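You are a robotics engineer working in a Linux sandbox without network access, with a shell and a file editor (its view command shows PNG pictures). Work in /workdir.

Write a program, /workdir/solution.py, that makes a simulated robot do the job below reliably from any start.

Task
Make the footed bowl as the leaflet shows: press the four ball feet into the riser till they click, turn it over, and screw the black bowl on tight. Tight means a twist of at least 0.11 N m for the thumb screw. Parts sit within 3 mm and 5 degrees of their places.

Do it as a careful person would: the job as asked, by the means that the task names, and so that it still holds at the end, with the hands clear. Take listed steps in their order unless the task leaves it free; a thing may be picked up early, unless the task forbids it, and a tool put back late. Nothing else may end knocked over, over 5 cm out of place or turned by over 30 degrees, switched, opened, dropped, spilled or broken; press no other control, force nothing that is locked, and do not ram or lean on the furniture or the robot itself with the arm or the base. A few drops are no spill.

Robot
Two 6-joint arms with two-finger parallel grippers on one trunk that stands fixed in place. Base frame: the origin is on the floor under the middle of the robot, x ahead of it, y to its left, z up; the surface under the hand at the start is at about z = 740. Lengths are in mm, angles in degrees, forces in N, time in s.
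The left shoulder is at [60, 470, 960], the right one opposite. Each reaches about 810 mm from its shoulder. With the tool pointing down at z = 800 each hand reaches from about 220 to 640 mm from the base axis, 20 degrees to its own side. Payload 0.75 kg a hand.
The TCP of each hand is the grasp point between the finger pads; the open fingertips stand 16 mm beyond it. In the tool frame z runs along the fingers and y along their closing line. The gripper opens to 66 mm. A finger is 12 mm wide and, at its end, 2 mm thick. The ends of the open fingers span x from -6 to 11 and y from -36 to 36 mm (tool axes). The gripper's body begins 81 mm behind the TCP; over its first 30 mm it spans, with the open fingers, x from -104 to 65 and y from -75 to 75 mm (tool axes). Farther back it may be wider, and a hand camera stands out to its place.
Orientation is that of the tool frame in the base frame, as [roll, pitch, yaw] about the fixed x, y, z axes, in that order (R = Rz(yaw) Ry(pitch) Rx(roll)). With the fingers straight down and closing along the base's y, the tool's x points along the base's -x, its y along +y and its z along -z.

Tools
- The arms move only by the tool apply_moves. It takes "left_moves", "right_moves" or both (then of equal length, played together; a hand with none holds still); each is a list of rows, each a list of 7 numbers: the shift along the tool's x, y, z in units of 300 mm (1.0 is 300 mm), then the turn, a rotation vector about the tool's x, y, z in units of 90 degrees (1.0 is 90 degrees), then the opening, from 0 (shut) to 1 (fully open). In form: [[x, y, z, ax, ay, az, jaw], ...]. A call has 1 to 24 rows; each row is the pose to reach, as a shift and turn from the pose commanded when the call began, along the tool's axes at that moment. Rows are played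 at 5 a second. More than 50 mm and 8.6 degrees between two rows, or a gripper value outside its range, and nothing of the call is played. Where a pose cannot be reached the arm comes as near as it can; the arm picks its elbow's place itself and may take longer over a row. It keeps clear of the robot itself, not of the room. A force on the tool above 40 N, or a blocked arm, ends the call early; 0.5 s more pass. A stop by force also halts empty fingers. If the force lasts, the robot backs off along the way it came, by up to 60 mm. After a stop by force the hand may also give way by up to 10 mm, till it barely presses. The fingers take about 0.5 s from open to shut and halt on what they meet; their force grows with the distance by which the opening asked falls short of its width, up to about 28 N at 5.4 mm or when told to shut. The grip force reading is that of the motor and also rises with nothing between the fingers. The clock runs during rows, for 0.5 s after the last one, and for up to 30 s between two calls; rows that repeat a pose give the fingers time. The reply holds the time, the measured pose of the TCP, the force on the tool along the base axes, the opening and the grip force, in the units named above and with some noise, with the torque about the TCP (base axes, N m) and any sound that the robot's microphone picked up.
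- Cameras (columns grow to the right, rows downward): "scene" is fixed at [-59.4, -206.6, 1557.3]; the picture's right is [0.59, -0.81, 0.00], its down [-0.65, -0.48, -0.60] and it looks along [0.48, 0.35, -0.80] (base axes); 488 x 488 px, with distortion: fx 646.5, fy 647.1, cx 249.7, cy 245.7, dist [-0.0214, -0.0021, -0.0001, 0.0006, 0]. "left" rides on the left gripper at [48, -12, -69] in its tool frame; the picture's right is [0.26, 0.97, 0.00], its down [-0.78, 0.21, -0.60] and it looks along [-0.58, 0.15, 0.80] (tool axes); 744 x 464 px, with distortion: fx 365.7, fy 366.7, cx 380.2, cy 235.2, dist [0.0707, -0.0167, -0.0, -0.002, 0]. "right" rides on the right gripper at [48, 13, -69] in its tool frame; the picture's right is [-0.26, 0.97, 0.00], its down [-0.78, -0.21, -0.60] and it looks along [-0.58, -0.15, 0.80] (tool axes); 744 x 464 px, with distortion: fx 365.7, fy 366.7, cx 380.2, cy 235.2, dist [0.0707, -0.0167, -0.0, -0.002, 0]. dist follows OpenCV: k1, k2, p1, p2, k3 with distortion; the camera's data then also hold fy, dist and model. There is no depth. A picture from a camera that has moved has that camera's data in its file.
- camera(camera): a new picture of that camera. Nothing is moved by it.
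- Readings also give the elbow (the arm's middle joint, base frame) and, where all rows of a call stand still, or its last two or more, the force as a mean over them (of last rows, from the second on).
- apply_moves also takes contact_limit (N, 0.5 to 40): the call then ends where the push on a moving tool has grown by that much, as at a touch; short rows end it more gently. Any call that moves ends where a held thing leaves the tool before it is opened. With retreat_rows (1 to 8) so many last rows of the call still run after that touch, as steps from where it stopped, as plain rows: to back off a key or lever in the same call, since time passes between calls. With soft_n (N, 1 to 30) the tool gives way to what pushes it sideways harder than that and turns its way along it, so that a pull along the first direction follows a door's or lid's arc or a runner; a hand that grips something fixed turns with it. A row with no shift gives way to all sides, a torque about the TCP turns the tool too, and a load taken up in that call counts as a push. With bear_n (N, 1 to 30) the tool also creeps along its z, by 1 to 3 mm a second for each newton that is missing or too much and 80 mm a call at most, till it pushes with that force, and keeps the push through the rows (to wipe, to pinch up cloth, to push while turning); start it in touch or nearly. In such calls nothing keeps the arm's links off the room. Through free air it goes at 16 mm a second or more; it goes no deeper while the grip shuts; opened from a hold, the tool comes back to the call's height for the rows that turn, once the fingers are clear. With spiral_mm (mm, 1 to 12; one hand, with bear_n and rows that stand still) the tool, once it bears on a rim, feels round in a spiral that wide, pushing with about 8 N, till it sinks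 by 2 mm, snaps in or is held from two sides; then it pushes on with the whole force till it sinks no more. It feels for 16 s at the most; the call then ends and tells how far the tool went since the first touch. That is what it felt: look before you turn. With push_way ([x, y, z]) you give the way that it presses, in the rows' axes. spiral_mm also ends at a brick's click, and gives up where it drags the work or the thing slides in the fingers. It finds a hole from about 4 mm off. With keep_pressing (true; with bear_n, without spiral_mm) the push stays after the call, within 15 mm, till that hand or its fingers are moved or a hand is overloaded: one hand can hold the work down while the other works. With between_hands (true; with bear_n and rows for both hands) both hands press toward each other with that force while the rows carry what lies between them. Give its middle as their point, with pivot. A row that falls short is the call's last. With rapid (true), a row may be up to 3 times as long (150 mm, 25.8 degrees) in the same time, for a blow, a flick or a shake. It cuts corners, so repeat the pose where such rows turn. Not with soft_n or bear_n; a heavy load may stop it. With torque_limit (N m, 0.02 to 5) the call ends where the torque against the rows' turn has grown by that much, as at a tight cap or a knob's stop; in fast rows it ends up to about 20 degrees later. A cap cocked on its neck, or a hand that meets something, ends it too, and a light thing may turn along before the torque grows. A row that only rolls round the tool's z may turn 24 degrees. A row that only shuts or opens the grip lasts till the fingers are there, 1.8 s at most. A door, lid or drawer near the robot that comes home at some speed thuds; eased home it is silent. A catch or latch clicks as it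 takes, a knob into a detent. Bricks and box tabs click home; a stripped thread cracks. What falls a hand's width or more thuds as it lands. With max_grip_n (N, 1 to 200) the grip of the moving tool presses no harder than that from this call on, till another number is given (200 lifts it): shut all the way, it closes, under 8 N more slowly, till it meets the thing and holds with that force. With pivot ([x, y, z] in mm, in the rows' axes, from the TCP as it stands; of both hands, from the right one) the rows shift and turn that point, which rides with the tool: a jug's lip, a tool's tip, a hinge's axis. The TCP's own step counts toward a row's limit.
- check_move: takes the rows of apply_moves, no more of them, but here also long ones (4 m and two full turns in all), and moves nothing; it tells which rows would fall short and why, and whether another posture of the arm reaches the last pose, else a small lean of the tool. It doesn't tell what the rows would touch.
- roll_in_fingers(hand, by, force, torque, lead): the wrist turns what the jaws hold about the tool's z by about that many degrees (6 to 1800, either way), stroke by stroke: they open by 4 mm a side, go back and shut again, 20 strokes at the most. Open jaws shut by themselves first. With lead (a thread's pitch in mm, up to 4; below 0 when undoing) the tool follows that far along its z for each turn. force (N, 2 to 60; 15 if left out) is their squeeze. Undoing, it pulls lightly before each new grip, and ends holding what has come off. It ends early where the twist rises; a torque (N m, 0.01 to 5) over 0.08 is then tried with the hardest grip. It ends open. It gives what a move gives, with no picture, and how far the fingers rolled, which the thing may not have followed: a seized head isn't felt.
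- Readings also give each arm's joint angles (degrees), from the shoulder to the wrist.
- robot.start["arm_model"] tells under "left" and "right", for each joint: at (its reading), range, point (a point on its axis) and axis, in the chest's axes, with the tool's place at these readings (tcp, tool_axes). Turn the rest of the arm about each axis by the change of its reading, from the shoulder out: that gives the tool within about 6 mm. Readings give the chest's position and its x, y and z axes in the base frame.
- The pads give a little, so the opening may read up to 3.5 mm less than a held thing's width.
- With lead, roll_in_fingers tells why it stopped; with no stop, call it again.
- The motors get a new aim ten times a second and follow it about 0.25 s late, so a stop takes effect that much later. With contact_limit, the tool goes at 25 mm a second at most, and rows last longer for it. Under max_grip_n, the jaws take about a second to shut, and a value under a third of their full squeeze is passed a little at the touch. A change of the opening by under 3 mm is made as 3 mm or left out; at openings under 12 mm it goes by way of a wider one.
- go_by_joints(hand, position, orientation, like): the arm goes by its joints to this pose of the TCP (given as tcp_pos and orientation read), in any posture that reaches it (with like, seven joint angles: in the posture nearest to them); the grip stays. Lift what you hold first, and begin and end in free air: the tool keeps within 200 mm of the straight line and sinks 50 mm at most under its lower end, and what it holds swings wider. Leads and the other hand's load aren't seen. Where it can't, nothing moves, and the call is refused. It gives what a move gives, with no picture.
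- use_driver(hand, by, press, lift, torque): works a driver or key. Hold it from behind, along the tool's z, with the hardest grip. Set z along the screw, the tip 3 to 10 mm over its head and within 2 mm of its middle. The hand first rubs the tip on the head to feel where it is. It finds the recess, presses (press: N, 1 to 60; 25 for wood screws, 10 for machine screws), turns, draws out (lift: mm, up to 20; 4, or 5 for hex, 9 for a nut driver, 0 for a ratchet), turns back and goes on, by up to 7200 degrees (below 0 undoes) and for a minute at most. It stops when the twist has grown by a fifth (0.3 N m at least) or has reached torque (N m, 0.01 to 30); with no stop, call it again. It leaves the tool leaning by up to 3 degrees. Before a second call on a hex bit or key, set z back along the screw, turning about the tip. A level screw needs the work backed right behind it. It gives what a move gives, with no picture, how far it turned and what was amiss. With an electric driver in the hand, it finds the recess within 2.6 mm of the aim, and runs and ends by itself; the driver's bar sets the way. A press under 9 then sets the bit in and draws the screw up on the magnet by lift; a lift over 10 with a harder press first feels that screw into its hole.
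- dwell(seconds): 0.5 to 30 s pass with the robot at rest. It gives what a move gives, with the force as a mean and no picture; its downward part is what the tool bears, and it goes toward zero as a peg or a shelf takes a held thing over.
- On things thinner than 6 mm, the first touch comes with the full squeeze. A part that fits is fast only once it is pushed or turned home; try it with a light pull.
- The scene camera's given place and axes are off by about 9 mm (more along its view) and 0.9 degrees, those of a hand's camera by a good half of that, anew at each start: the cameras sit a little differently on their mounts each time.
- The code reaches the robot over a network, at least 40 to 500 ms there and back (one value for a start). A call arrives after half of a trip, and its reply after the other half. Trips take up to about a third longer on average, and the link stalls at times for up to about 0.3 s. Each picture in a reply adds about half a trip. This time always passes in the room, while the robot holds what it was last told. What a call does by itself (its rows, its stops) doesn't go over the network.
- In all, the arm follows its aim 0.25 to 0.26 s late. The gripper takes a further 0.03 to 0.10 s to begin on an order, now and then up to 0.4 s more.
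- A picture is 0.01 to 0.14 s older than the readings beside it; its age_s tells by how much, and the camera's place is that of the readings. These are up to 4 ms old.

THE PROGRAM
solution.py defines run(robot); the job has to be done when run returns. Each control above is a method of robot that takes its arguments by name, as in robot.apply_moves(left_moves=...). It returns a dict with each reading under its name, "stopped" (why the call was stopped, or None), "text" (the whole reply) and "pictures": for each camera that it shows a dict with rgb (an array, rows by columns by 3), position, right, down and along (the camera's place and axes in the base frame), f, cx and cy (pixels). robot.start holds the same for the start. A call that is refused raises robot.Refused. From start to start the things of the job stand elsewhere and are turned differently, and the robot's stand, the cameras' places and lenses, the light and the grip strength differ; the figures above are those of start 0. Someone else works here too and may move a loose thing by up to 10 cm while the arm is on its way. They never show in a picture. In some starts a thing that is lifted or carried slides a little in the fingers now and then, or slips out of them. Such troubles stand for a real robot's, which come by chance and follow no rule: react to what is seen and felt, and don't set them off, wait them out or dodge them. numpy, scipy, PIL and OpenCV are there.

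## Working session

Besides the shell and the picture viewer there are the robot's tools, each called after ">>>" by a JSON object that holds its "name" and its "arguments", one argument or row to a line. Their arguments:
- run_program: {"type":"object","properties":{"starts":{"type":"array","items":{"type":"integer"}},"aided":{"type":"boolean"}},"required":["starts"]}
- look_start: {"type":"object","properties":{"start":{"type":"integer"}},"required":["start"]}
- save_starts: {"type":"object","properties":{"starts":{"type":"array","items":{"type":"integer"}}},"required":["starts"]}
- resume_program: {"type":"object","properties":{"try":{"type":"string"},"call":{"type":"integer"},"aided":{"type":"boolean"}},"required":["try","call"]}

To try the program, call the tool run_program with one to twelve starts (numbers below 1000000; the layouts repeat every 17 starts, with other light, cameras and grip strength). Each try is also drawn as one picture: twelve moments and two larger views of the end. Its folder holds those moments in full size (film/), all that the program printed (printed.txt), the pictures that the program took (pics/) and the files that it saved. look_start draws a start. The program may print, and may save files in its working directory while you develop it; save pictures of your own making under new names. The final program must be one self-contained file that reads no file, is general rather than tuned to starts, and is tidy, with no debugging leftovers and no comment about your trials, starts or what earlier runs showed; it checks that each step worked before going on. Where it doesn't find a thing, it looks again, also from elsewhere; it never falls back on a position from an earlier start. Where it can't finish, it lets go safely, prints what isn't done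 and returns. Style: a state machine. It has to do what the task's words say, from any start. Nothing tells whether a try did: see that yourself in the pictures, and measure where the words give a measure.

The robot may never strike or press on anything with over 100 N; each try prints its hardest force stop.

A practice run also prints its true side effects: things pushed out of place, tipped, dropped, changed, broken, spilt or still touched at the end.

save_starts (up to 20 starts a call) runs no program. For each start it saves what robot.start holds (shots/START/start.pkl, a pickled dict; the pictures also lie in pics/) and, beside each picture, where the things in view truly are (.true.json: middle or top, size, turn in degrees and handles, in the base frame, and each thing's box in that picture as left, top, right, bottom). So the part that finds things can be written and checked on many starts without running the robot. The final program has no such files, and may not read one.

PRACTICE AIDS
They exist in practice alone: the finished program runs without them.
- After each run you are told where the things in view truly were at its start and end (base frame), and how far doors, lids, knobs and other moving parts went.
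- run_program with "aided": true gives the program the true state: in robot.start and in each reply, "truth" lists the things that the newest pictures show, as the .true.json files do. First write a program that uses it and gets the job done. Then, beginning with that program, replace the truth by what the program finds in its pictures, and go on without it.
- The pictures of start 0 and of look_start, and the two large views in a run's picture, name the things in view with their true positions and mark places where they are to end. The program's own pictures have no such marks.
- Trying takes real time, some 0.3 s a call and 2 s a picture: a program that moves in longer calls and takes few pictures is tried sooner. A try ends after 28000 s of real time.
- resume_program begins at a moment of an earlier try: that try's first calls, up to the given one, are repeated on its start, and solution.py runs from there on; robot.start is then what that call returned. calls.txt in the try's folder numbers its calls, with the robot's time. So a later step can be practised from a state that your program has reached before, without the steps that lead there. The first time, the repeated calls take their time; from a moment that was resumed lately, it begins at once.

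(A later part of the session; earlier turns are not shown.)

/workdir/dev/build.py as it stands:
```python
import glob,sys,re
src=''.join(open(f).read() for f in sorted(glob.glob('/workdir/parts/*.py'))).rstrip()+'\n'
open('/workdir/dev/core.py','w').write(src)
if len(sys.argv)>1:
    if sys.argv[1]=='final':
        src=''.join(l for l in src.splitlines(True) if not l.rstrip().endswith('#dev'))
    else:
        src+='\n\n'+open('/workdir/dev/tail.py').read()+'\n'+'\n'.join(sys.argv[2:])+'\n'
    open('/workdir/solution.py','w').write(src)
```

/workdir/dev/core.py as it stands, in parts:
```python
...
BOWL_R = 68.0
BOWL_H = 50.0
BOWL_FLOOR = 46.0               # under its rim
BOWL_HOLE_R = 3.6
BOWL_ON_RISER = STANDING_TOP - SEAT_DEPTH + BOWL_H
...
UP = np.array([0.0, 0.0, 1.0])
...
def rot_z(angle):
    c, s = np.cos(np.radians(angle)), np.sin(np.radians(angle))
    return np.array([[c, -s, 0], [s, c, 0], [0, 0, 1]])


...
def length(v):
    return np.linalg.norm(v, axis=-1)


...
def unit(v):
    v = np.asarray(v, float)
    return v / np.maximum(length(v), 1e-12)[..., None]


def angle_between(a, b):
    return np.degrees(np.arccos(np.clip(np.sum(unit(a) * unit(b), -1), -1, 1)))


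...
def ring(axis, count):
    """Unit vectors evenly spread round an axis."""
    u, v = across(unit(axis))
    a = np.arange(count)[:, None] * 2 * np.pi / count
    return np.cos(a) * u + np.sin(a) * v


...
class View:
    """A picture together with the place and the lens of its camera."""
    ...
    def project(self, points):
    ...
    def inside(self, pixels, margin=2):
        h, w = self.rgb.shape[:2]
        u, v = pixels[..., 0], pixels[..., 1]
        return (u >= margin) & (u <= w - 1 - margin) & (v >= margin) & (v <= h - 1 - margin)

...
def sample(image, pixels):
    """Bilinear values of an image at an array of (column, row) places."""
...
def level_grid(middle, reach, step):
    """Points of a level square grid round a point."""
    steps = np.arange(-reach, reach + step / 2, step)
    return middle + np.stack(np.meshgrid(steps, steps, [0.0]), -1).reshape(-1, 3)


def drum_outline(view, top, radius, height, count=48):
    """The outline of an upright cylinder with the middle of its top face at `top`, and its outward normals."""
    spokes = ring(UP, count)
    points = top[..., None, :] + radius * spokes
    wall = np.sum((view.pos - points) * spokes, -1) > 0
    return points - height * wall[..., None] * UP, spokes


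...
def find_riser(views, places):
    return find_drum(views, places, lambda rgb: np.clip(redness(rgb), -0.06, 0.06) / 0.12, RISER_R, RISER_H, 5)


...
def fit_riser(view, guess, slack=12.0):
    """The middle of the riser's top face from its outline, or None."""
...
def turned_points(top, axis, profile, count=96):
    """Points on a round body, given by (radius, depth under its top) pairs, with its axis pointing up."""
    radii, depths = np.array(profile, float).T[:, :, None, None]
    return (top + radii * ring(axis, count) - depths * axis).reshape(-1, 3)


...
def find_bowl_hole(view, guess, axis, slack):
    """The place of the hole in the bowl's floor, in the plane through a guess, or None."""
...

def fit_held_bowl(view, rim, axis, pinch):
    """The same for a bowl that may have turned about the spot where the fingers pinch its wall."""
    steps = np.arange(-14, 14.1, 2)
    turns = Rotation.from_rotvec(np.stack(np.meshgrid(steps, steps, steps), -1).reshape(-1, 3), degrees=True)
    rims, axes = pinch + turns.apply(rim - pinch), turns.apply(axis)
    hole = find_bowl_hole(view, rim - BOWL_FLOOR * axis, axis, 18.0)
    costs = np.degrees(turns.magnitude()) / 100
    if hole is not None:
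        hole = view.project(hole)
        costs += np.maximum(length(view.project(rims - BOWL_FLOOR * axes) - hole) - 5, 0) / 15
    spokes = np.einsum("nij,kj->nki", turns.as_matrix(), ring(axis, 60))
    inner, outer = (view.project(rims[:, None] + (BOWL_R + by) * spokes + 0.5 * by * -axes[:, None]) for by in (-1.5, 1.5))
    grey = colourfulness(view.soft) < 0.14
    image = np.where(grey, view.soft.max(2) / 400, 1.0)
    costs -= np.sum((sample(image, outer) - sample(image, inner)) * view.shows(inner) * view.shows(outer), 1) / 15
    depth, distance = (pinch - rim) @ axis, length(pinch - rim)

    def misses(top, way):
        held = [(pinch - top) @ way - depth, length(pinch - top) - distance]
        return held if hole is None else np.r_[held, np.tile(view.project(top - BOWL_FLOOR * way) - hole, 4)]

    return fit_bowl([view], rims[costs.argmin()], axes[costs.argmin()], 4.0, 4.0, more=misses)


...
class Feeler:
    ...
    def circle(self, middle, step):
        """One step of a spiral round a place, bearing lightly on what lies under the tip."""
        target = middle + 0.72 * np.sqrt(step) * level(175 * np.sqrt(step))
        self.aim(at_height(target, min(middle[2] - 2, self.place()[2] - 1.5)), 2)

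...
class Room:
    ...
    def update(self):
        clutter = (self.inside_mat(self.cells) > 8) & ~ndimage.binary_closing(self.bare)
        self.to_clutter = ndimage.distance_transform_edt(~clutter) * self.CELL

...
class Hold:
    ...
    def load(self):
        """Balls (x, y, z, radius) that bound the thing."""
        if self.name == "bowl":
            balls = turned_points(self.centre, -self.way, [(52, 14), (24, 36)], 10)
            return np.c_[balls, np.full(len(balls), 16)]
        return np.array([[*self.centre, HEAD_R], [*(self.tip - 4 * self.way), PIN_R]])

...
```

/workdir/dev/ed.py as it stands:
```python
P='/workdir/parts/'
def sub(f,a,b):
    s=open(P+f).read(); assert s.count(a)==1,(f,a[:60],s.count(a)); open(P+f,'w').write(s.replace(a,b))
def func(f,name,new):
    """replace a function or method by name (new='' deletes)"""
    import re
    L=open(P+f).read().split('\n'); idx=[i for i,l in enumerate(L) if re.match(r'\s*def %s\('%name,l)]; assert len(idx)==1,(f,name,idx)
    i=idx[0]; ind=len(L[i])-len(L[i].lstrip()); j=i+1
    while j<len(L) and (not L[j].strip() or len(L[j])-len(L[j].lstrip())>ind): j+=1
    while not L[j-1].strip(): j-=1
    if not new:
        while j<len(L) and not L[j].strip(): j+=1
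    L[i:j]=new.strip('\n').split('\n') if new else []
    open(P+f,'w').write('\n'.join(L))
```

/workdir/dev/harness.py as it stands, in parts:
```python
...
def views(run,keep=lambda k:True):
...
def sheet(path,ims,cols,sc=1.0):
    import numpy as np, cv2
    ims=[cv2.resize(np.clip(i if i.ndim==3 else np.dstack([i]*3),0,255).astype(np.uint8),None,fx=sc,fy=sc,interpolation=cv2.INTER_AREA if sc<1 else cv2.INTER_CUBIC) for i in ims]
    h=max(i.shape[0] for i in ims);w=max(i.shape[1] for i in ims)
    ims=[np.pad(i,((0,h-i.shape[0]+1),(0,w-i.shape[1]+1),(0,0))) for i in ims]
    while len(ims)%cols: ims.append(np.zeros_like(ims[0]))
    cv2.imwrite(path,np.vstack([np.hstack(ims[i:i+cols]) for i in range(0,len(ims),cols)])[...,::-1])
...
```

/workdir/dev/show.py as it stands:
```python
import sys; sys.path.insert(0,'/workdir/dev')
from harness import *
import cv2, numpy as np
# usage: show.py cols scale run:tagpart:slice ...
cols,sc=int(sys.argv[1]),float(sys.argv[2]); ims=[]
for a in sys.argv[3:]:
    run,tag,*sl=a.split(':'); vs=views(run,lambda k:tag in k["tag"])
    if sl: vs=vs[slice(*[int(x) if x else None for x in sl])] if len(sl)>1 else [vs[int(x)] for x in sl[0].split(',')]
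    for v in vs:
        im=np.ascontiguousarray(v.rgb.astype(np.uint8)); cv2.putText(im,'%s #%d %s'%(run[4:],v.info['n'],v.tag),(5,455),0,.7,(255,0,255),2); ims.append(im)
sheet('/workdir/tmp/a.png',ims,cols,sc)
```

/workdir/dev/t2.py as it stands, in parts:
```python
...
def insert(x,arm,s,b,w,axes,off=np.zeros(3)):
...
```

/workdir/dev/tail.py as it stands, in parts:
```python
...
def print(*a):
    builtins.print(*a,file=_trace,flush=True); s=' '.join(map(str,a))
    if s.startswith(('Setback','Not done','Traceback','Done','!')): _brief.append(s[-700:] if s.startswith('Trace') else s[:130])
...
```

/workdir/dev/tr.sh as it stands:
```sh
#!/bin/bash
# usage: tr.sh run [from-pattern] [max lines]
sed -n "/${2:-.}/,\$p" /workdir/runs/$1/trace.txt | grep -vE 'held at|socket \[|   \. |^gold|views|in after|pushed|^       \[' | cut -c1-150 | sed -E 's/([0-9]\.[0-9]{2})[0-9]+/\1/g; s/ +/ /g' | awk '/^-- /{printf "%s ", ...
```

```bash
cd /workdir; dev/tr.sh 028_start33 . 100 | grep -vE '^CHECK_RISER.*True \[\]$'
```

```text
SURVEY#0 match [(-3719, -1, -1), (-750, -1, -2), (-52, -1, 0)]
bowl [460. 280. 799.] 0.97
riser [410. 50. 767.] 0.98
TAKE_FOOT#41 foot [310.6 235.7 761.1] tilt 85 heading -40 score 2.0 left carry lean 0 gap 15.3 cost 0.2
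LAY_FOOT#56  lay at [310. 230. 761.1] cost 1.2 lean 12 tilt 74 heading -104
TAKE_FOOT#63 foot [314.1 220.8 761.1] tilt 70 heading -122 score 2.3 left fit lean 22 gap 8.7 cost 0.5
 in hand [3.5 0.2 9.2] [ 4.8 -0.1 7.2] alpha 43.2 side 0.4 score 2.5
FIT_FOOT#78 CHECK_RISER#97 riser [409.9 50.8 767. ] 44.5 [False False False True] True []
TAKE_FOOT#99 foot [ 416.2 -108.6 761.1] tilt 84 heading -13 score 2.1 right carry lean 0 gap 15.3 cost 0.1
LAY_FOOT#114  lay at [310. 20. 761.1] cost 1.2 lean 11 tilt 74 heading -106
TAKE_FOOT#121 foot [313. 17.8 761.1] tilt 68 heading -102 score 1.7 left fit lean 28 gap 8.6 cost -0.3
 in hand [3.5 0.2 9.8] [ 5.3 -0.2 6.9] alpha 37.4 side -0.1 score 2.3
FIT_FOOT#139  not in [ 0.8 2.3 -2.5]
 in hand [2.3 0.4 9.1] [ 4.5 -0.1 5.6] alpha 36.8 side -8.2 score 1.6
 not in [1.1 1.8 0.2]
 in hand [2. 0.5 8.9] [3.8 0.1 5.9] alpha 38.7 side -10.0 score 1.8
 not in [1.1 2.1 0.2]
 in hand [1.9 0.5 8.8] [ 4.2 -0. 5.2] alpha 35.9 side -10.4 score 1.6
 not in [ 1. 2.8 -0.2]
 in hand [1.9 0.6 8.8] [4.3 0. 4.9] alpha 36.1 side -10.9 score 1.8
 not in [0.1 1.1 0.2]
 in hand [1.8 0.6 8.7] [ 4.3 -0. 4.7] alpha 35.9 side -10.4 score 1.8
 not in [ 2.4 2.4 -0.6]
Setback in fit_foot: the socket was not found
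RECOVER#250  lay at [280. 50. 761.1] cost 1.5 lean 40 tilt 74 heading -122
SURVEY#259 bowl [470. 290. 799.] 0.98
riser [410. 60. 767.] 0.97
TAKE_FOOT#285 foot [276.7 53.3 761.1] tilt 85 heading -117 score 2.4 left fit lean 40 gap 12.7 cost 0.1
 in hand [3.5 0.2 8.1] [ 4.7 -0.1 6.1] alpha 41.0 side 0.0 score 2.5
FIT_FOOT#301 CHECK_RISER#329 riser [414.2 62.3 767. ] 39.0 [ True False False True] True []
TAKE_FOOT#332 foot [550.7 -17.3 761.1] tilt 81 heading -93 score 2.4 right carry lean 36 gap 3.0 cost 2.9
LAY_FOOT#348  lay at [310. 20. 761.1] cost 4.7 lean 12 tilt 110 heading -121
TAKE_FOOT#353 Setback in take_foot: a foot is not where it was
RECOVER#356 SURVEY#358 bowl [465. 285. 799.] 0.98
riser [415. 60. 767.] 0.98
TAKE_FOOT#382 foot [ 264. -298.4 752.1] tilt 82 heading -141 score 1.0 right carry lean 12 gap 13.7 cost 0.6
LAY_FOOT#398  lay at [280. -70. 761.1] cost 4.1 lean 5 tilt 74 heading -128
TAKE_FOOT#403 foot [282.4 -70. 761.1] tilt 84 heading -127 score 2.1 left fit lean 32 gap 5.5 cost 2.0
 in hand [1.7 0.3 9.1] [ 3.3 -0.1 6.7] alpha 48.5 side 0.2 score 2.6
FIT_FOOT#422 CHECK_RISER#444 riser [411.2 58.9 767. ] 37.5 [ True False True True] True []
TAKE_FOOT#446 foot [292.7 14.1 761.1] tilt 68 heading -98 score 2.2 left fit lean 28 gap 7.8 cost -0.4
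 in hand [1.2 0.3 8.4] [ 3.1 -0.1 5.6] alpha 38.3 side -5.1 score 2.5
FIT_FOOT#463 CHECK_RISER#497 riser [410.3 59.6 767. ] 37.0 [ True True True True] True []
PRESS_FEET#500 Setback in press_feet: stopped in row 1 (left hand): the held thing left the tool; the commanded pose is now the measured one
RECOVER#516 SURVEY#519 bowl [470. 290. 799.] 0.99
riser [410. 60. 767.] 0.97
PRESS_FEET#543 Setback in press_feet: stopped in row 2 (left hand): the held thing left the tool; the commanded pose is now the measured one
RECOVER#560 SURVEY#563 bowl [460. 290. 799.] 0.99
riser [410. 60. 767.] 0.93
PRESS_FEET#588 Setback in press_feet: stopped in row 2 (left hand): the held thing left the tool; the commanded pose is now the measured one
RECOVER#613 SURVEY#616 bowl [465. 285. 799.] 0.99
riser [405. 60. 767.] 0.89
PRESS_FEET#644 Setback in press_feet: stopped in row 1 (left hand): the held thing left the tool; the commanded pose is now the measured one
RECOVER#661 SURVEY#664 bowl [460. 290. 799.] 1.0
riser [405. 60. 767.] 0.88
PRESS_FEET#688 CHECK_RISER#705 riser [405.6 63.9 767. ] 38.0 [ True True True True] True []
TURN_OVER#707  tip onto [305.6 63.9 754. ] -105 cost 1.7 ball [375.7 40.5 778. ] lean 12
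Setback in turn_over: stopped in row 6 (left hand): the held thing left the tool; the commanded pose is now the measured one
RECOVER#716 SURVEY#719 bowl [465. 295. 799.] 0.99
riser [405. 60. 767.] 0.89
TURN_OVER#746  tip onto [324.4 63.3 754. ] -105 cost 2.2 ball [375.3 38.9 778. ] lean 12
CHECK_TOP#766 top [323.8 73.5 790.1] [324.4 75.4 788.1]
TAKE_BOWL#768 bowl [464.6 287.1 797.1] [ 0.5 -0.7 57.3] 98.92
 [464.6 287.2 797.1] [ 0.4 -0.3 57.3] 2 False
 grasp cost 0.2 [ 0.2 0.2 -1. ] [ 5. 65.4 12.8]
 again [463.9 287.6 798.5] 100.0
SET_BOWL#780  in hand [ 8.4 62.4 23.5] [ 7.1 -12.6 55.5] 68.42 was [ 5. 65.4 12.8] [ 9.7 -12.9 55. ] 2.8
 riser [323.8 76.6 790.1] was [323.8 73.5 790.1]
 in hand [ 9.1 62. 23.6] [ 7. -12.8 55.4] 68.42 was [ 8.4 62.4 23.5] [ 7.1 -12.6 55.5] 2.8
 in hand [ 2. 61.2 24.1] [ 15.6 -11.8 53.9] 45.45 was [ 9.1 62. 23.6] [ 7. -12.8 55.4] 2.8
CHECK_BOWL#796 bowl [319.6 76.1 837.9] [ 5.4 -1.8 57. ] 96.73
 [319.5 76.2 837.9] [ 5.1 -1.6 57. ] 2 False
TAKE_BOWL#801 bowl [319.5 76.7 837.6] [ 4.9 -1. 57.1] 89.06
 [319.5 76.7 837.6] [ 4.8 -0.8 57.1] 2 False
 grasp cost 0.2 [ 0.1 0.2 -1. ] [ 5. 65.4 12.8]
 again [316.1 76.3 839.8] 86.27
SET_BOWL#813  in hand [-0.5 62.8 25.9] [ 7. -10.8 55.8] 61.90 was [ 5. 65.4 12.8] [ 9.7 -12.9 55. ] 2.8
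 riser [321.2 73.5 790.1] was [323.8 76.6 790.1]
 in hand [-1. 60.7 31.6] [ 7.5 -12.8 55.3] 70.83 was [-0.5 62.8 25.9] [ 7. -10.8 55.8] 2.1
 in hand [-0.2 60.9 31.7] [ 6.4 -13.1 55.4] 62.5 was [-1. 60.7 31.6] [ 7.5 -12.8 55.3] 2.1
Setback in set_bowl: a pose is out of the arm's reach
RECOVER#830 SURVEY#831 bowl [315. 75. 837.1] 0.94
CHECK_BOWL#852 bowl [321.1 71.7 837.9] [ 4.4 2. 57.1] 93.61
 [321.1 71.7 837.9] [ 4.3 1.9 57.1] 2 False
TAKE_BOWL#858 bowl [321. 72.1 837.6] [ 3.7 2.7 57.1] 95.31
 [321. 72.1 837.5] [ 3.7 2.6 57.1] 2 False
 grasp cost 0.1 [ 0.2 0.1 -1. ] [ 5. 65.4 12.8]
 again [316.7 71.7 840.1] 81.25
SET_BOWL#871  in hand [ 5.9 63.8 19.4] [ 2.8 -18.6 54.1] 30.0 was [ 5. 65.4 12.8] [ 9.7 -12.9 55. ] 2.4
Setback in set_bowl: the bowl was not made out in the hand
RECOVER#872 SURVEY#879 bowl [325. 65. 837.1] 0.94
CHECK_BOWL#900 bowl [323. 67.1 837.9] [ 3.6 3.2 57.1] 89.58
```

```bash
cd /workdir; python3 dev/show.py 3 0.5 028_start20:sight_riser:0,1,2 028_start28:sight_riser:0,2 028_start22:sight_riser 028_start22:sight_bowl:4,5 028_start28:sight_bowl:10
```

```text
(no output)
```

View /workdir/tmp/a.png

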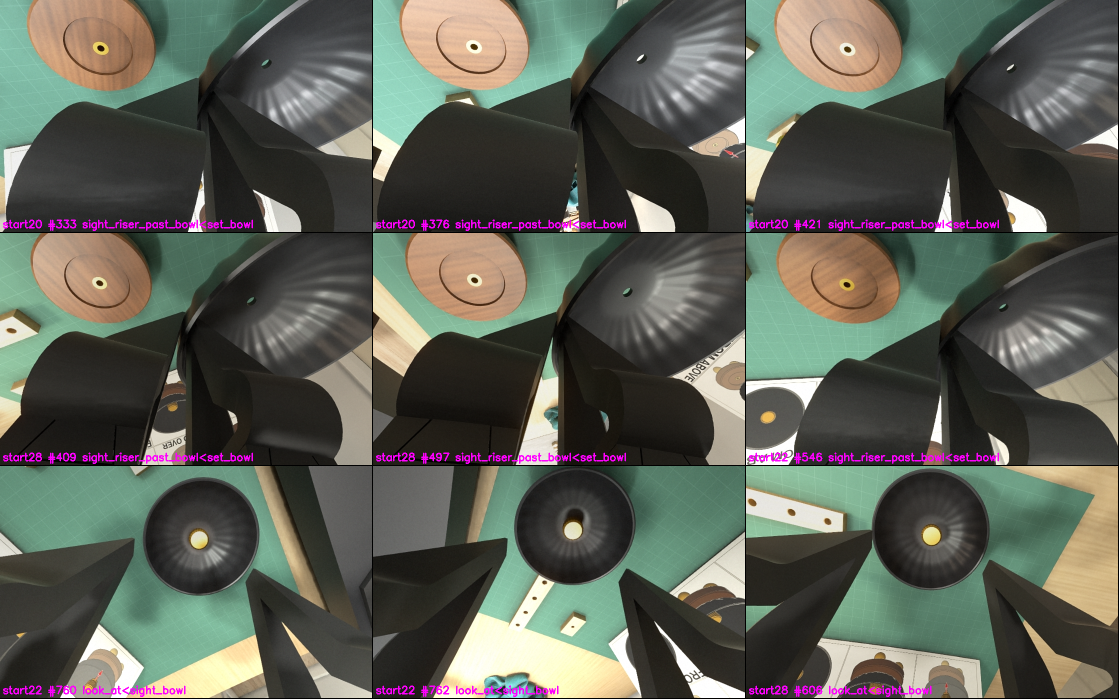

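```bash
cd /workdir; cat > tmp/q.py <<'E'
import sys; sys.path.insert(0,'/workdir/dev')
from harness import *
import numpy as np, core, cv2
from core import *
np.set_printoptions(precision=1,suppress=True,linewidth=220)
ims=[]
for run,g in (('028_start20',[427.8,203,790.1]),('028_start28',[345.6,102.4,790.1]),('028_start22',[298.3,236.1,790.1])):
  for v in views(run,lambda k:'sight_riser' in k['tag'])[:2]:
    g=np.array(g); top,s=find_riser([v],level_grid(g,15,3.)); print(run,top,'%.2f'%s,v.on_grid,fit_riser(v,g,15))
    im=v.raw.copy(); im[v.fingers]=im[v.fingers]//2+np.array([0,0,100],np.uint8)
    for p in v.project(drum_outline(v,g,55,18)[0]): cv2.circle(im,tuple(p.astype(int)),2,(255,0,0),-1)
    ims.append(im)
sheet('tmp/a.png',ims,3,.5)
E
python3 tmp/q.py
```

```text
028_start20 [430.8 203.  790.1] 0.47 True None
028_start20 [427.8 200.  790.1] 0.44 True None
028_start28 [339.6 105.4 790.1] 0.51 True [344.2 103.5 790.1]
028_start28 [345.6 102.4 790.1] 0.53 True None
028_start22 [298.3 233.1 790.1] 0.75 True [296.9 236.1 790.1]
```

View /workdir/tmp/a.png

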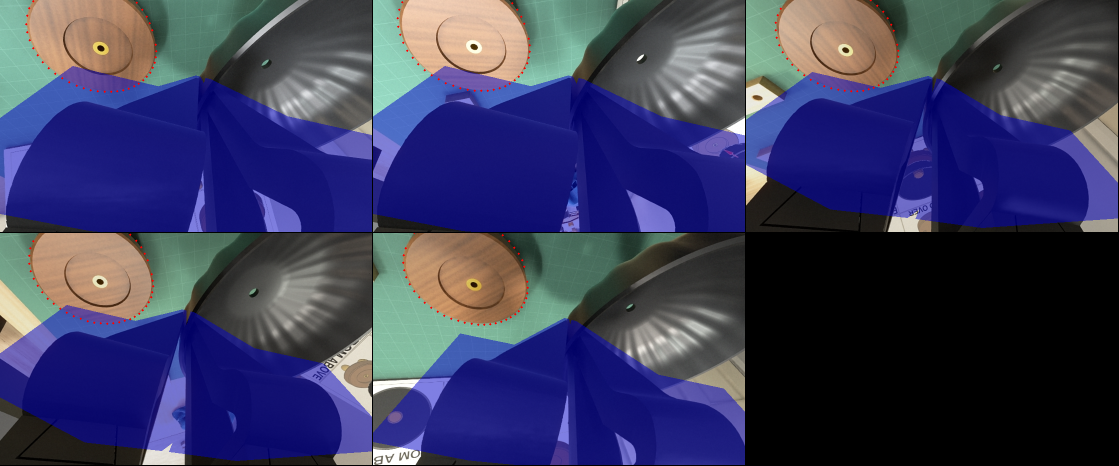

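```bash
cd /workdir; grep -hE '\. down|^top|  riser|^bowl \[.*\] \[' runs/028_start33/trace.txt | cut -c1-200 | head -16; grep -hE '\. down' runs/028_start2[28]/trace.txt | cut -c1-200;  python3 dev/show.py 3 0.5 028_start33:set_bowl:0:9
```

```text
   . down #762 [333.3  89.7 801.5] F [ 1.3 -0.9  1.4] w 22.8 [([302.0, 32.0, 799.0], 145, 19.0)]
top [323.8  73.5 790.1] [324.4  75.4 788.1]
bowl [464.6 287.1 797.1] [ 0.5 -0.7 57.3] 98.9247311827957
   riser [323.8  76.6 790.1] was [323.8  73.5 790.1]
   . down #794 [321.4  75.2 788.2] F [ 0.4  1.3 -0.2] w 2.8 [([307.0, 55.0, 781.0], 180, 22.0), ([297.0, 60.0, 818.0], 7, 48.0)]
bowl [319.6  76.1 837.9] [ 5.4 -1.8 57. ] 96.73913043478261
bowl [319.5  76.7 837.6] [ 4.9 -1.  57.1] 89.0625
   riser [321.2  73.5 790.1] was [323.8  76.6 790.1]
   . down #829 [320.2  72.1 788.7] F [-2.6  7.9 -0.6] w 2.1 [([306.0, 53.0, 781.0], 180, 22.0), ([301.0, 48.0, 818.0], 1, 50.0)]
bowl [321.1  71.7 837.9] [ 4.4  2.  57.1] 93.61702127659575
bowl [321.   72.1 837.6] [ 3.7  2.7 57.1] 95.3125
bowl [323.   67.1 837.9] [ 3.6  3.2 57.1] 89.58333333333334
bowl [322.9  67.5 837.7] [ 3.   4.  57.1] 95.83333333333334
   riser [323.3  70.4 790.1] was [325.   65.  790.1]
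   . down #934 [321.4  69.8 789.2] F [-1.8  7.3 -0.7] w 1.8 [([308.0, 50.0, 781.0], 180, 21.0), ([302.0, 45.0, 819.0], 3, 42.0)]
bowl [321.7  67.5 838.1] [ 5.8  1.3 57. ] 90.57591623036649
   . down #524 [319.4 232.  801.2] F [-4.8  0.8  3.3] w 22.6 [([288.0, 247.0, 798.0], 147, -56.0)]
   . down #558 [294.9 235.5 788.1] F [ 0.1  2.3 -0.1] w 2.5 [([308.0, 248.0, 781.0], 180, -53.0), ([305.0, 246.0, 814.0], 5, 138.0)]
   . down #388 [360.  112.8 802.2] F [-3.6  1.3  3.4] w 22.6 [([329.0, 91.0, 799.0], 146, -7.0)]
   . down #510 [342.6 105.1 786.4] F [ 3.  -2.9 -1.6] w 2.6 [([342.0, 112.0, 781.0], 180, 3.0), ([339.0, 114.0, 814.0], 5, 59.0)]
```

View /workdir/tmp/a.png

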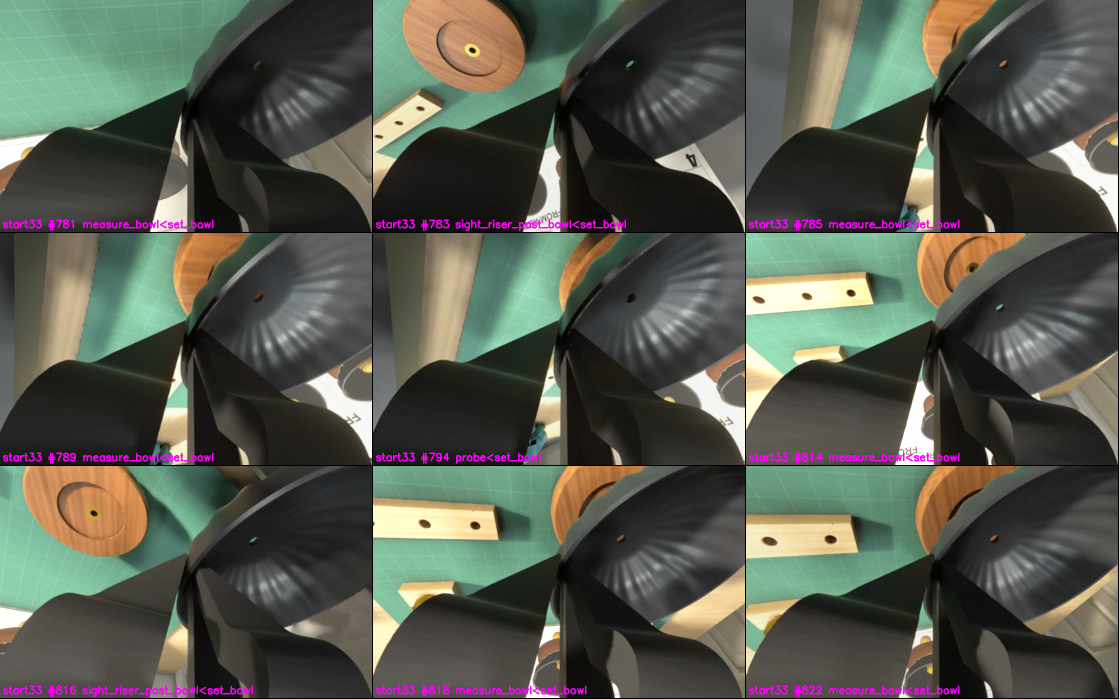

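```bash
cd /workdir; cat > tmp/q.py <<'E'
import sys; sys.path.insert(0,'/workdir/dev')
from harness import *
import numpy as np, core, cv2
v=views('028_start33',lambda k:'measure_bowl' in k['tag'])[0]
for t in v.truth: print({k:(x if len(str(x))<150 else '...') for k,x in t.items()})
print(v.info['frame'])
E
python3 tmp/q.py | cut -c1-420; cat dev/truecam.py | head -40
```

```text
{'name': 'round riser', 'centre': [307.0, 55.0, 781.0], 'size': [110.0, 110.0, 18.0], 'yaw': 22.0, 'tilt': 180, 'foot_top_z': [772.0, 790.0]}
{'name': 'black bowl', 'centre': [437.0, 272.0, 839.0], 'size': [136.0, 136.0, 50.0], 'yaw': 109.0, 'tilt': 5, 'foot_top_z': [807.0, 871.0]}
{'name': 'ball foot', 'centre': [342.0, 41.0, 766.0], 'size': [25.0, 25.0, 34.0], 'yaw': 66.0, 'tilt': 180, 'foot_top_z': [749.0, 783.0]}
{'name': 'ball foot', 'centre': [322.0, 90.0, 766.0], 'size': [25.0, 25.0, 34.0], 'yaw': -81.0, 'tilt': 180, 'foot_top_z': [749.0, 783.0]}
{'name': 'ball foot', 'centre': [272.0, 70.0, 766.0], 'size': [25.0, 25.0, 34.0], 'yaw': 156.0, 'tilt': 180, 'foot_top_z': [749.0, 783.0]}
{'name': 'ball foot', 'centre': [292.0, 20.0, 766.0], 'size': [25.0, 25.0, 34.0], 'yaw': 161.0, 'tilt': 180, 'foot_top_z': [749.0, 783.0]}
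{'name': 'thumb screw', 'centre': [450.0, -153.0, 770.0], 'size': [26.0, 26.0, 34.0], 'yaw': -88.0, 'tilt': 180, 'foot_top_z': [753.0, 787.0]}
{'name': 'bowl project board', 'centre': [484.0, 38.0, 752.0], 'size': [535.0, 560.0, 25.0], 'yaw': -88.0, 'tilt': 0, 'foot_top_z': [740.0, 765.0]}
{'name': 'bowl leaflet', 'centre': [657.0, 43.0, 882.0], 'size': [420.0, 193.0, 265.0], 'yaw': -88.0, 'tilt': 0, 'foot_top_z': [749.0, 1014.0]}
(array([[ 9.99832443e-01,  1.82881253e-02, -7.94367143e-04],
       [-1.82841893e-02,  9.99821747e-01,  4.70775076e-03],
       [ 8.80321481e-04, -4.69243759e-03,  9.99988603e-01]]), array([22.59628711, 26.56517094,  1.85240245]))
# offline tool: true camera pose from riser holes + mat grid
from cam import *
from scipy.optimize import least_squares
from scipy import ndimage as ndi
import copy
def moved(c,x):
    d=copy.copy(c); d.pos=c.pos+x[:3]; d.R=ev(x[3:6])@c.R; return d
def blobs(c,ctr,z=767):
    res=.4; half=90
    im=c.ortho(ctr,half,z,res).astype(np.float32); g=np.log(im[...,0]+8)
    s=ndi.gaussian_filter
    k=cv2.getStructuringElement(cv2.MORPH_ELLIPSE,(31,31))
    bh=cv2.morphologyEx(s(g,1),cv2.MORPH_BLACKHAT,k)
    cl=cv2.morphologyEx(im,cv2.MORPH_CLOSE,k)
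    m=(bh>.45)&(cl[...,0]>1.15*cl[...,1])&(cl[...,1]<cl[...,0]*.85)
    m=ndi.binary_fill_holes(m); l,n=ndi.label(m); out=[]
    for i in range(1,n+1):
        yy,xx=np.nonzero(l==i); A=len(yy)*res*res
        if 14<A<90:
            w=np.linalg.eigvalsh(np.cov(yy,xx))
            if w[0]/w[1]>.5: out.append([ctr[0]+half-(yy.mean()+.5)*res,ctr[1]+half-(xx.mean()+.5)*res,z,A])
    return np.array(out)
def ridges(c):
    im=c.rgb.astype(np.float32); g=np.log(ndi.gaussian_filter(im.mean(2),0)+5)
    sm=cv2.GaussianBlur(im,(0,0),2)
    green=(sm[...,1]>sm[...,0]*1.12)&(sm[...,1]>60)&(sm[...,1]>sm[...,2]*1.02)
    green=ndi.binary_erosion(green,iterations=6)
    sg=1.5; D=lambda a,b: ndi.gaussian_filter(g,sg,order=(a,b))
    gx,gy,xx,xy,yy=D(0,1),D(1,0),D(0,2),D(1,1),D(2,0)
    t=(xx+yy)/2; d=np.hypot((xx-yy)/2,xy); l=t-d; l2=t+d
    a=.5*np.arctan2(2*xy,xx-yy)+np.pi/2; nx,ny=np.cos(a),np.sin(a)
    off=-(gx*nx+gy*ny)/np.minimum(l,-1e-9)
    m=green&(l<-.002)&(abs(l2)<-.4*l)&(abs(off)<.6)
    y,x=np.nonzero(m)
    return np.c_[x+off[m]*nx[m],y+off[m]*ny[m]],np.c_[nx[m],ny[m]],-l[m]
def gridfit(c,yaw,z=749,pitch=(20,20),verbose=False):
    uv,n,w=ridges(c)
    if len(uv)<300: return None
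    t=np.c_[-n[:,1],n[:,0]]
    a=c.rayc(uv); b=c.rayc(uv+t); N=np.cross(a,b); N/=np.linalg.norm(N,axis=1)[:,None]
```

```bash
cd /workdir; cat > tmp/q.py <<'E'
import sys; sys.path.insert(0,'/workdir/dev')
from harness import *
import numpy as np, core, cv2, pickle, gc
from core import *
np.set_printoptions(precision=1,suppress=True,linewidth=220)
keep=[]
for run,ref,yaw in (('028_start20',[427.7,202.7],-93),('028_start22',[298.4,236],-93),('028_start28',[345.5,102.3],-90),('028_start33',[324,74.5],-88)):
  T0=None
  for v in views(run,lambda k:'set_bowl' in k['tag']):
    T={t['name']:t for t in v.truth}
    if T0 is None and 'round riser' in T: T0=np.array(T['round riser']['centre'])
    keep.append((run,ref,yaw,v,T))
  for i,k in enumerate(keep):
    if k[0]==run and len(k)==5: keep[i]=k+(T0,)
out=[]
for run,ref,yaw,v,T,T0 in keep:
    b=T.get('black bowl')
    if not b or T0 is None: continue
    c=np.array(b['centre']); m=rot_z(-(yaw+90))@(c-T0)+[*ref,T0[2]]
    tcp,ax=v.tool
    d=dict(v.__dict__); out.append((run,d,m,b['tilt']))
    print(run[9:],v.info['n'],v.tag[:8],(m-tcp)@ax,b['tilt'],'w',v.info['width'],v.on_grid)
pickle.dump(out,open('tmp/D.pkl','wb'))
E
python3 tmp/q.py | awk 'NR%1==0' | head -70
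```

```text
20 331 measure_ [ 6.5 55.2 41.8] 4 w 3.5 True
20 333 sight_ri [ 7.4 56.2 41.7] 1 w 3.5 True
20 374 measure_ [13.5 56.8 38.4] 6 w 3.8 True
20 376 sight_ri [11.7 55.  38.8] 1 w 3.8 True
20 419 measure_ [ 3.1 56.7 39.8] 3 w 3.2 True
20 421 sight_ri [ 5.  56.8 40.1] 1 w 3.2 True
20 462 measure_ [ 6.1 56.7 41.5] 5 w 2.2 True
20 464 sight_ri [ 4.5 55.3 41.8] 1 w 2.2 True
20 508 measure_ [10.8 56.9 40.4] 6 w 2.2 True
20 510 sight_ri [ 9.1 55.  40.3] 0 w 2.2 True
20 556 measure_ [ 8.1 55.8 40.7] 4 w 2.2 True
20 558 sight_ri [ 9.  56.3 41.2] 1 w 2.2 True
20 598 measure_ [10.2 56.4 40.1] 6 w 2.2 True
20 600 sight_ri [ 8.8 54.7 40.2] 1 w 2.2 True
20 646 measure_ [11.5 56.2 40.4] 5 w 2.2 True
20 648 sight_ri [ 9.6 55.1 40. ] 1 w 2.2 True
20 690 measure_ [10.9 57.3 39.8] 5 w 3.5 True
20 692 sight_ri [10.1 55.8 40.3] 0 w 3.5 True
20 732 measure_ [11.1 55.9 40. ] 6 w 2.4 True
20 734 sight_ri [10.1 54.7 40.6] 1 w 2.4 True
20 779 measure_ [10.3 56.8 40.6] 5 w 2.2 True
20 781 sight_ri [ 9.1 55.2 40.7] 0 w 2.2 True
20 827 measure_ [11.7 57.  40.6] 5 w 3.2 True
20 829 sight_ri [11.4 56.  40.8] 1 w 3.2 True
22 544 measure_ [ 5.  56.6 41.3] 4 w 2.5 True
22 546 sight_ri [ 4.7 55.6 41.5] 0 w 2.5 True
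22 548 measure_ [ 5.4 56.5 42.3] 0 w 2.5 True
22 551 measure_ [ 4.6 55.8 41.4] 4 w 2.5 True
22 558 probe<se [ 4.7 56.1 41.6] 5 w 2.5 True
28 407 measure_ [ 4.6 53.8 39.6] 3 w 3.2 True
28 409 sight_ri [ 5.7 56.  40. ] 0 w 3.2 True
28 451 measure_ [12.3 56.8 41.2] 5 w 2.9 True
28 453 sight_ri [11.7 55.1 41.4] 0 w 2.9 True
28 495 measure_ [12.6 57.1 40.9] 4 w 2.6 True
28 497 sight_ri [12.7 55.1 40.5] 0 w 2.6 True
28 499 measure_ [13.  55.2 40.4] 0 w 2.6 True
28 503 measure_ [13.  55.1 40.5] 4 w 2.6 True
28 510 probe<se [13.7 55.2 39.7] 5 w 2.6 True
33 781 measure_ [11.9 54.1 39.2] 5 w 2.8 True
33 783 sight_ri [12.5 54.3 39.4] 6 w 2.8 True
33 785 measure_ [12.9 53.9 40.1] 6 w 2.8 True
33 789 measure_ [12.3 54.1 39.6] 2 w 2.8 True
33 794 probe<se [12.6 54.1 40. ] 7 w 2.8 True
33 814 measure_ [ 4.6 55.7 41. ] 3 w 2.8 True
33 816 sight_ri [ 3.7 55.8 42.3] 6 w 2.8 True
33 818 measure_ [ 3.  55.  50.4] 6 w 2.1 True
33 822 measure_ [ 2.8 54.6 50.1] 0 w 2.1 True
33 829 probe<se [ 3.3 54.2 50.3] 1 w 2.1 True
33 872 measure_ [ 3.9 55.4 45.1] 3 w 2.4 True
33 920 measure_ [ 5.9 54.3 42.2] 4 w 2.1 True
33 922 sight_ri [ 5.4 54.8 42.7] 6 w 2.1 True
33 924 measure_ [ 8.4 54.4 53. ] 7 w 1.8 True
33 927 measure_ [ 7.8 54.4 53.7] 2 w 1.8 True
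33 934 probe<se [ 7.7 54.2 54.2] 3 w 1.8 True
33 978 measure_ [11.1 54.6 39.1] 4 w 2.1 True
33 980 sight_ri [11.3 55.2 39.9] 5 w 2.1 True
33 982 measure_ [11.4 54.7 40.4] 5 w 2.1 True
33 985 measure_ [11.6 54.8 39.5] 3 w 2.1 True
33 992 probe<se [11.5 54.4 40.1] 3 w 2.1 True
33 1012 measure_ [10.5 54.4 41.1] 5 w 2.1 True
33 1014 sight_ri [10.4 55.3 41.7] 4 w 2.1 True
33 1016 measure_ [11.  54.5 40.8] 5 w 2.1 True
33 1019 measure_ [11.2 54.5 41.6] 2 w 2.1 True
33 1026 probe<se [10.3 55.2 41.3] 3 w 2.1 True
33 1070 measure_ [ 6.8 55.  41.2] 5 w 2.1 True
33 1072 sight_ri [ 6.  54.7 41.2] 9 w 2.1 True
33 1074 measure_ [ 5.9 54.8 41.3] 9 w 2.1 True
33 1078 measure_ [ 6.2 54.8 41.2] 4 w 2.1 True
33 1085 probe<se [ 6.2 54.8 40.7] 4 w 2.1 True
33 1105 measure_ [10.7 54.3 40.5] 5 w 2.8 True
```

```bash
cd /workdir; cat > tmp/q.py <<'E'
import sys; sys.path.insert(0,'/workdir/dev')
from harness import *
import numpy as np, core, cv2, pickle
from core import *
np.set_printoptions(precision=1,suppress=True,linewidth=220)
D=pickle.load(open('tmp/D.pkl','rb')); ims=[]
def mk(d):
    v=View.__new__(View); v.__dict__.update(d); v.rgb=v.raw.astype(np.float32); v.soft=cv2.GaussianBlur(v.rgb,(0,0),1.0); return v
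for run,d,m,t in D:
    if (run[9:],d['info']['n']) not in (('20',333),('22',548),('28',499),('33',785),('33',816),('33',818)): continue
    v=mk(d); tcp,ax=v.tool; way=ax@unit([9.7,-16.5,54]); top=m-25*way
    im=np.clip(255*(v.rgb/255)**.6,0,255).astype(np.uint8)
    for p in v.project(turned_points(top,-way,[(68,0)],200)): cv2.circle(im,tuple(p.round().astype(int)),1,(255,0,0),-1)
    cv2.circle(im,tuple(v.project(top+46*way).astype(int)),2,(255,0,255),-1)
    ims.append(im[:330,340:])
sheet('tmp/a.png',ims,3,1)
E
python3 tmp/q.py
```

```text
(no output)
```

View /workdir/tmp/a.png

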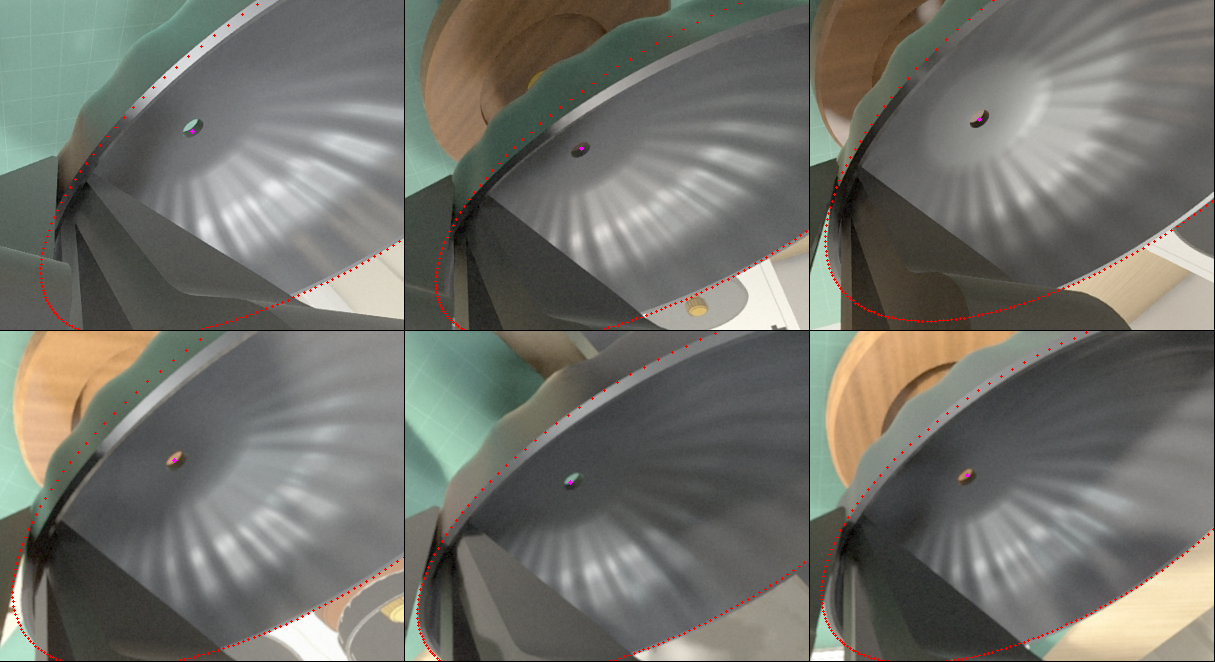

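```bash
cd /workdir; cat > tmp/e.py <<'E'
import sys; sys.path.insert(0,'/workdir/dev')
from ed import *
func('34_bowl.py','fit_held_bowl','''
def fit_held_bowl(view, rim, way):
    """The middle of a held bowl's rim and the way to its floor (tool axes), or None.

    They are sought round their usual values: the bowl may have swung or slid between the pads,
    but hardly across them.  Its hole and both edges of its rim tell how far.
    """
    tcp, axes = view.tool
    hole = find_bowl_hole(view, tcp + axes @ (rim + BOWL_FLOOR * way), -axes @ way, 14.0)
    if hole is None:
        return None
    eye, ray = (view.pos - tcp) @ axes, unit(hole - view.pos) @ axes
    spokes = ring(way, 150)
    pixels = view.project(tcp + (rim + BOWL_R * spokes) @ axes.T)
    spokes = spokes[view.inside(pixels, -40) & (spokes[:, 0] > -0.05) | view.inside(pixels, -40) & (spokes[:, 1] > 0.6)]
    best = np.array([length(hole - view.pos) + 5, 0, 0])
    for blur, step, counts in ((2.0, 1.0, (13, 4, 10)), (1.0, 0.4, (4, 4, 4))):
        image = np.log(cv2.GaussianBlur(view.rgb, (0, 0), blur) + 10)
        tries = best + step * np.stack(np.meshgrid(*(np.arange(-n, n + 1) for n in counts)), -1).reshape(-1, 3)
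        turns = Rotation.from_rotvec(np.c_[tries[:, 1:], np.zeros(len(tries))], degrees=True).as_matrix()
        ways, arms = turns @ way, np.einsum("nij,kj->nki", turns, spokes)
        rims = eye + tries[:, :1] * ray - BOWL_FLOOR * ways
        scores = -((rims - rim + 25 * (ways - way))[:, 1] / 1.5) ** 2 - (tries[:, 1] / 2) ** 2 - (tries[:, 2] / 5) ** 2
        for radius in (BOWL_R, BOWL_R - BOWL_WALL):
            pixels, inner = (view.project(tcp + (rims[:, None] + r * arms) @ axes.T) for r in (radius, radius - 1))
            along = unit(view.project(tcp + (rims[:, None] + radius * arms + np.cross(ways[:, None], arms)) @ axes.T) - pixels)
            side = blur * along[..., ::-1] * [1, -1]
            contrast = length(sample(image, pixels + side) - sample(image, pixels - side))
            scores += GAIN * np.sum(np.log1p(contrast / 0.05) * view.inside(pixels), 1) / view.inside(pixels).sum(1).clip(20)
        best = tries[scores.argmax()]
    return rims[scores.argmax()], ways[scores.argmax()]
''')
sub('10_base.py','BOWL_H = 50.0\n','BOWL_H = 50.0\nBOWL_WALL = 2.5\n')
E
python3 tmp/e.py; python3 dev/build.py; cat > tmp/q.py <<'E'
import sys; sys.path.insert(0,'/workdir/dev')
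from harness import *
import numpy as np, core, cv2, pickle, time
from core import *
np.set_printoptions(precision=1,suppress=True,linewidth=220)
D=pickle.load(open('tmp/D.pkl','rb')); ims=[]
core.GAIN=float(sys.argv[1]); core.BOWL_WALL=float(sys.argv[2])
def mk(d):
    v=View.__new__(View); v.__dict__.update(d); v.rgb=v.raw.astype(np.float32); v.soft=cv2.GaussianBlur(v.rgb,(0,0),1.0); return v
way=unit([9.7,-16.8,54]); rim=np.array([8.5,55.3,40.5])-25*way; E=[]; t0=time.time()
for run,d,m,t in D[::2]:
    v=mk(d); tcp,ax=v.tool
    r=fit_held_bowl(v,rim,way)
    if r is None: print(run,d['info']['n'],None); continue
    e=r[0]+25*r[1]-(m-tcp)@ax; E.append([*e,angle_between(ax@r[1],-UP)-t])
    if len(sys.argv)>3 or length(e)>3.5: print(run[9:],d['info']['n'],e,r[1]*57.3,'%.0f %d'%(angle_between(ax@r[1],-UP),t))
    if (run[9:],d['info']['n']) in (('20',331),('22',548),('28',499),('33',785),('33',789),('33',816),('33',818),('33',822),('28',503),('22',551)):
        im=np.clip(255*(v.rgb/255)**.6,0,255).astype(np.uint8)
        for R in (68,68-core.BOWL_WALL):
          for p in v.project(turned_points(tcp+ax@r[0],-ax@r[1],[(R,0)],150)): cv2.circle(im,tuple(p.round().astype(int)),1,(255,0,0),-1)
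        ims.append(im[:330,340:])
print(np.mean(E,0),np.std(E,0),(time.time()-t0)/len(E))
sheet('tmp/a.png',ims,3,1)
E
python3 tmp/q.py 15 2.5; python3 tmp/q.py 40 2.5;
```

```text
20 419 [ 3.2 -2.  -2.2] [  9.5 -16.6  54. ] 4 3
20 556 [ 2.6 -1.8 -2.4] [  9.5 -17.3  53.8] 5 4
33 816 [ 1.8 -1.5 -3.4] [ 10.3 -16.8  53.8] 7 6
33 982 [ 1.4 -1.6 -4.3] [  8.4 -18.1  53.7] 6 5
33 1014 [ 2.5 -3.3 -5.2] [  6.9 -19.   53.6] 7 4
33 1107 [ 2.8 -3.5 -5.4] [  7.4 -19.   53.5] 7 5
33 1145 [ 1.1 -0.4 -4.1] [  8.2 -21.6  52.4] 10 7
33 1152 [-0.1 -1.1 -5.6] [ 10.2 -22.   51.9] 5 2
[ 0.4 -0.7 -0.9  0.5] [1.2 1.  2.1 0.9] 0.33291423320770264
20 419 [ 3.2 -2.  -2.2] [  9.5 -16.6  54. ] 4 3
20 556 [ 2.6 -1.8 -2.4] [  9.5 -17.3  53.8] 5 4
33 816 [ 1.8 -1.5 -3.4] [ 10.3 -16.8  53.8] 7 6
33 982 [ 1.4 -1.6 -4.3] [  8.4 -18.1  53.7] 6 5
33 1014 [ 2.7 -3.6 -5.9] [  7.1 -19.   53.6] 7 4
33 1074 [ 2.2 -1.2 -3.7] [  6.9 -18.1  53.9] 8 9
33 1107 [ 2.8 -3.5 -5.4] [  7.4 -19.   53.5] 7 5
33 1145 [ 1.1 -0.4 -4.1] [  8.2 -21.6  52.4] 10 7
33 1152 [-0.1 -1.1 -5.6] [ 10.2 -22.   51.9] 5 2
[ 0.5 -0.8 -1.1  0.5] [1.3 1.1 2.2 0.9] 0.3430831551551819
```

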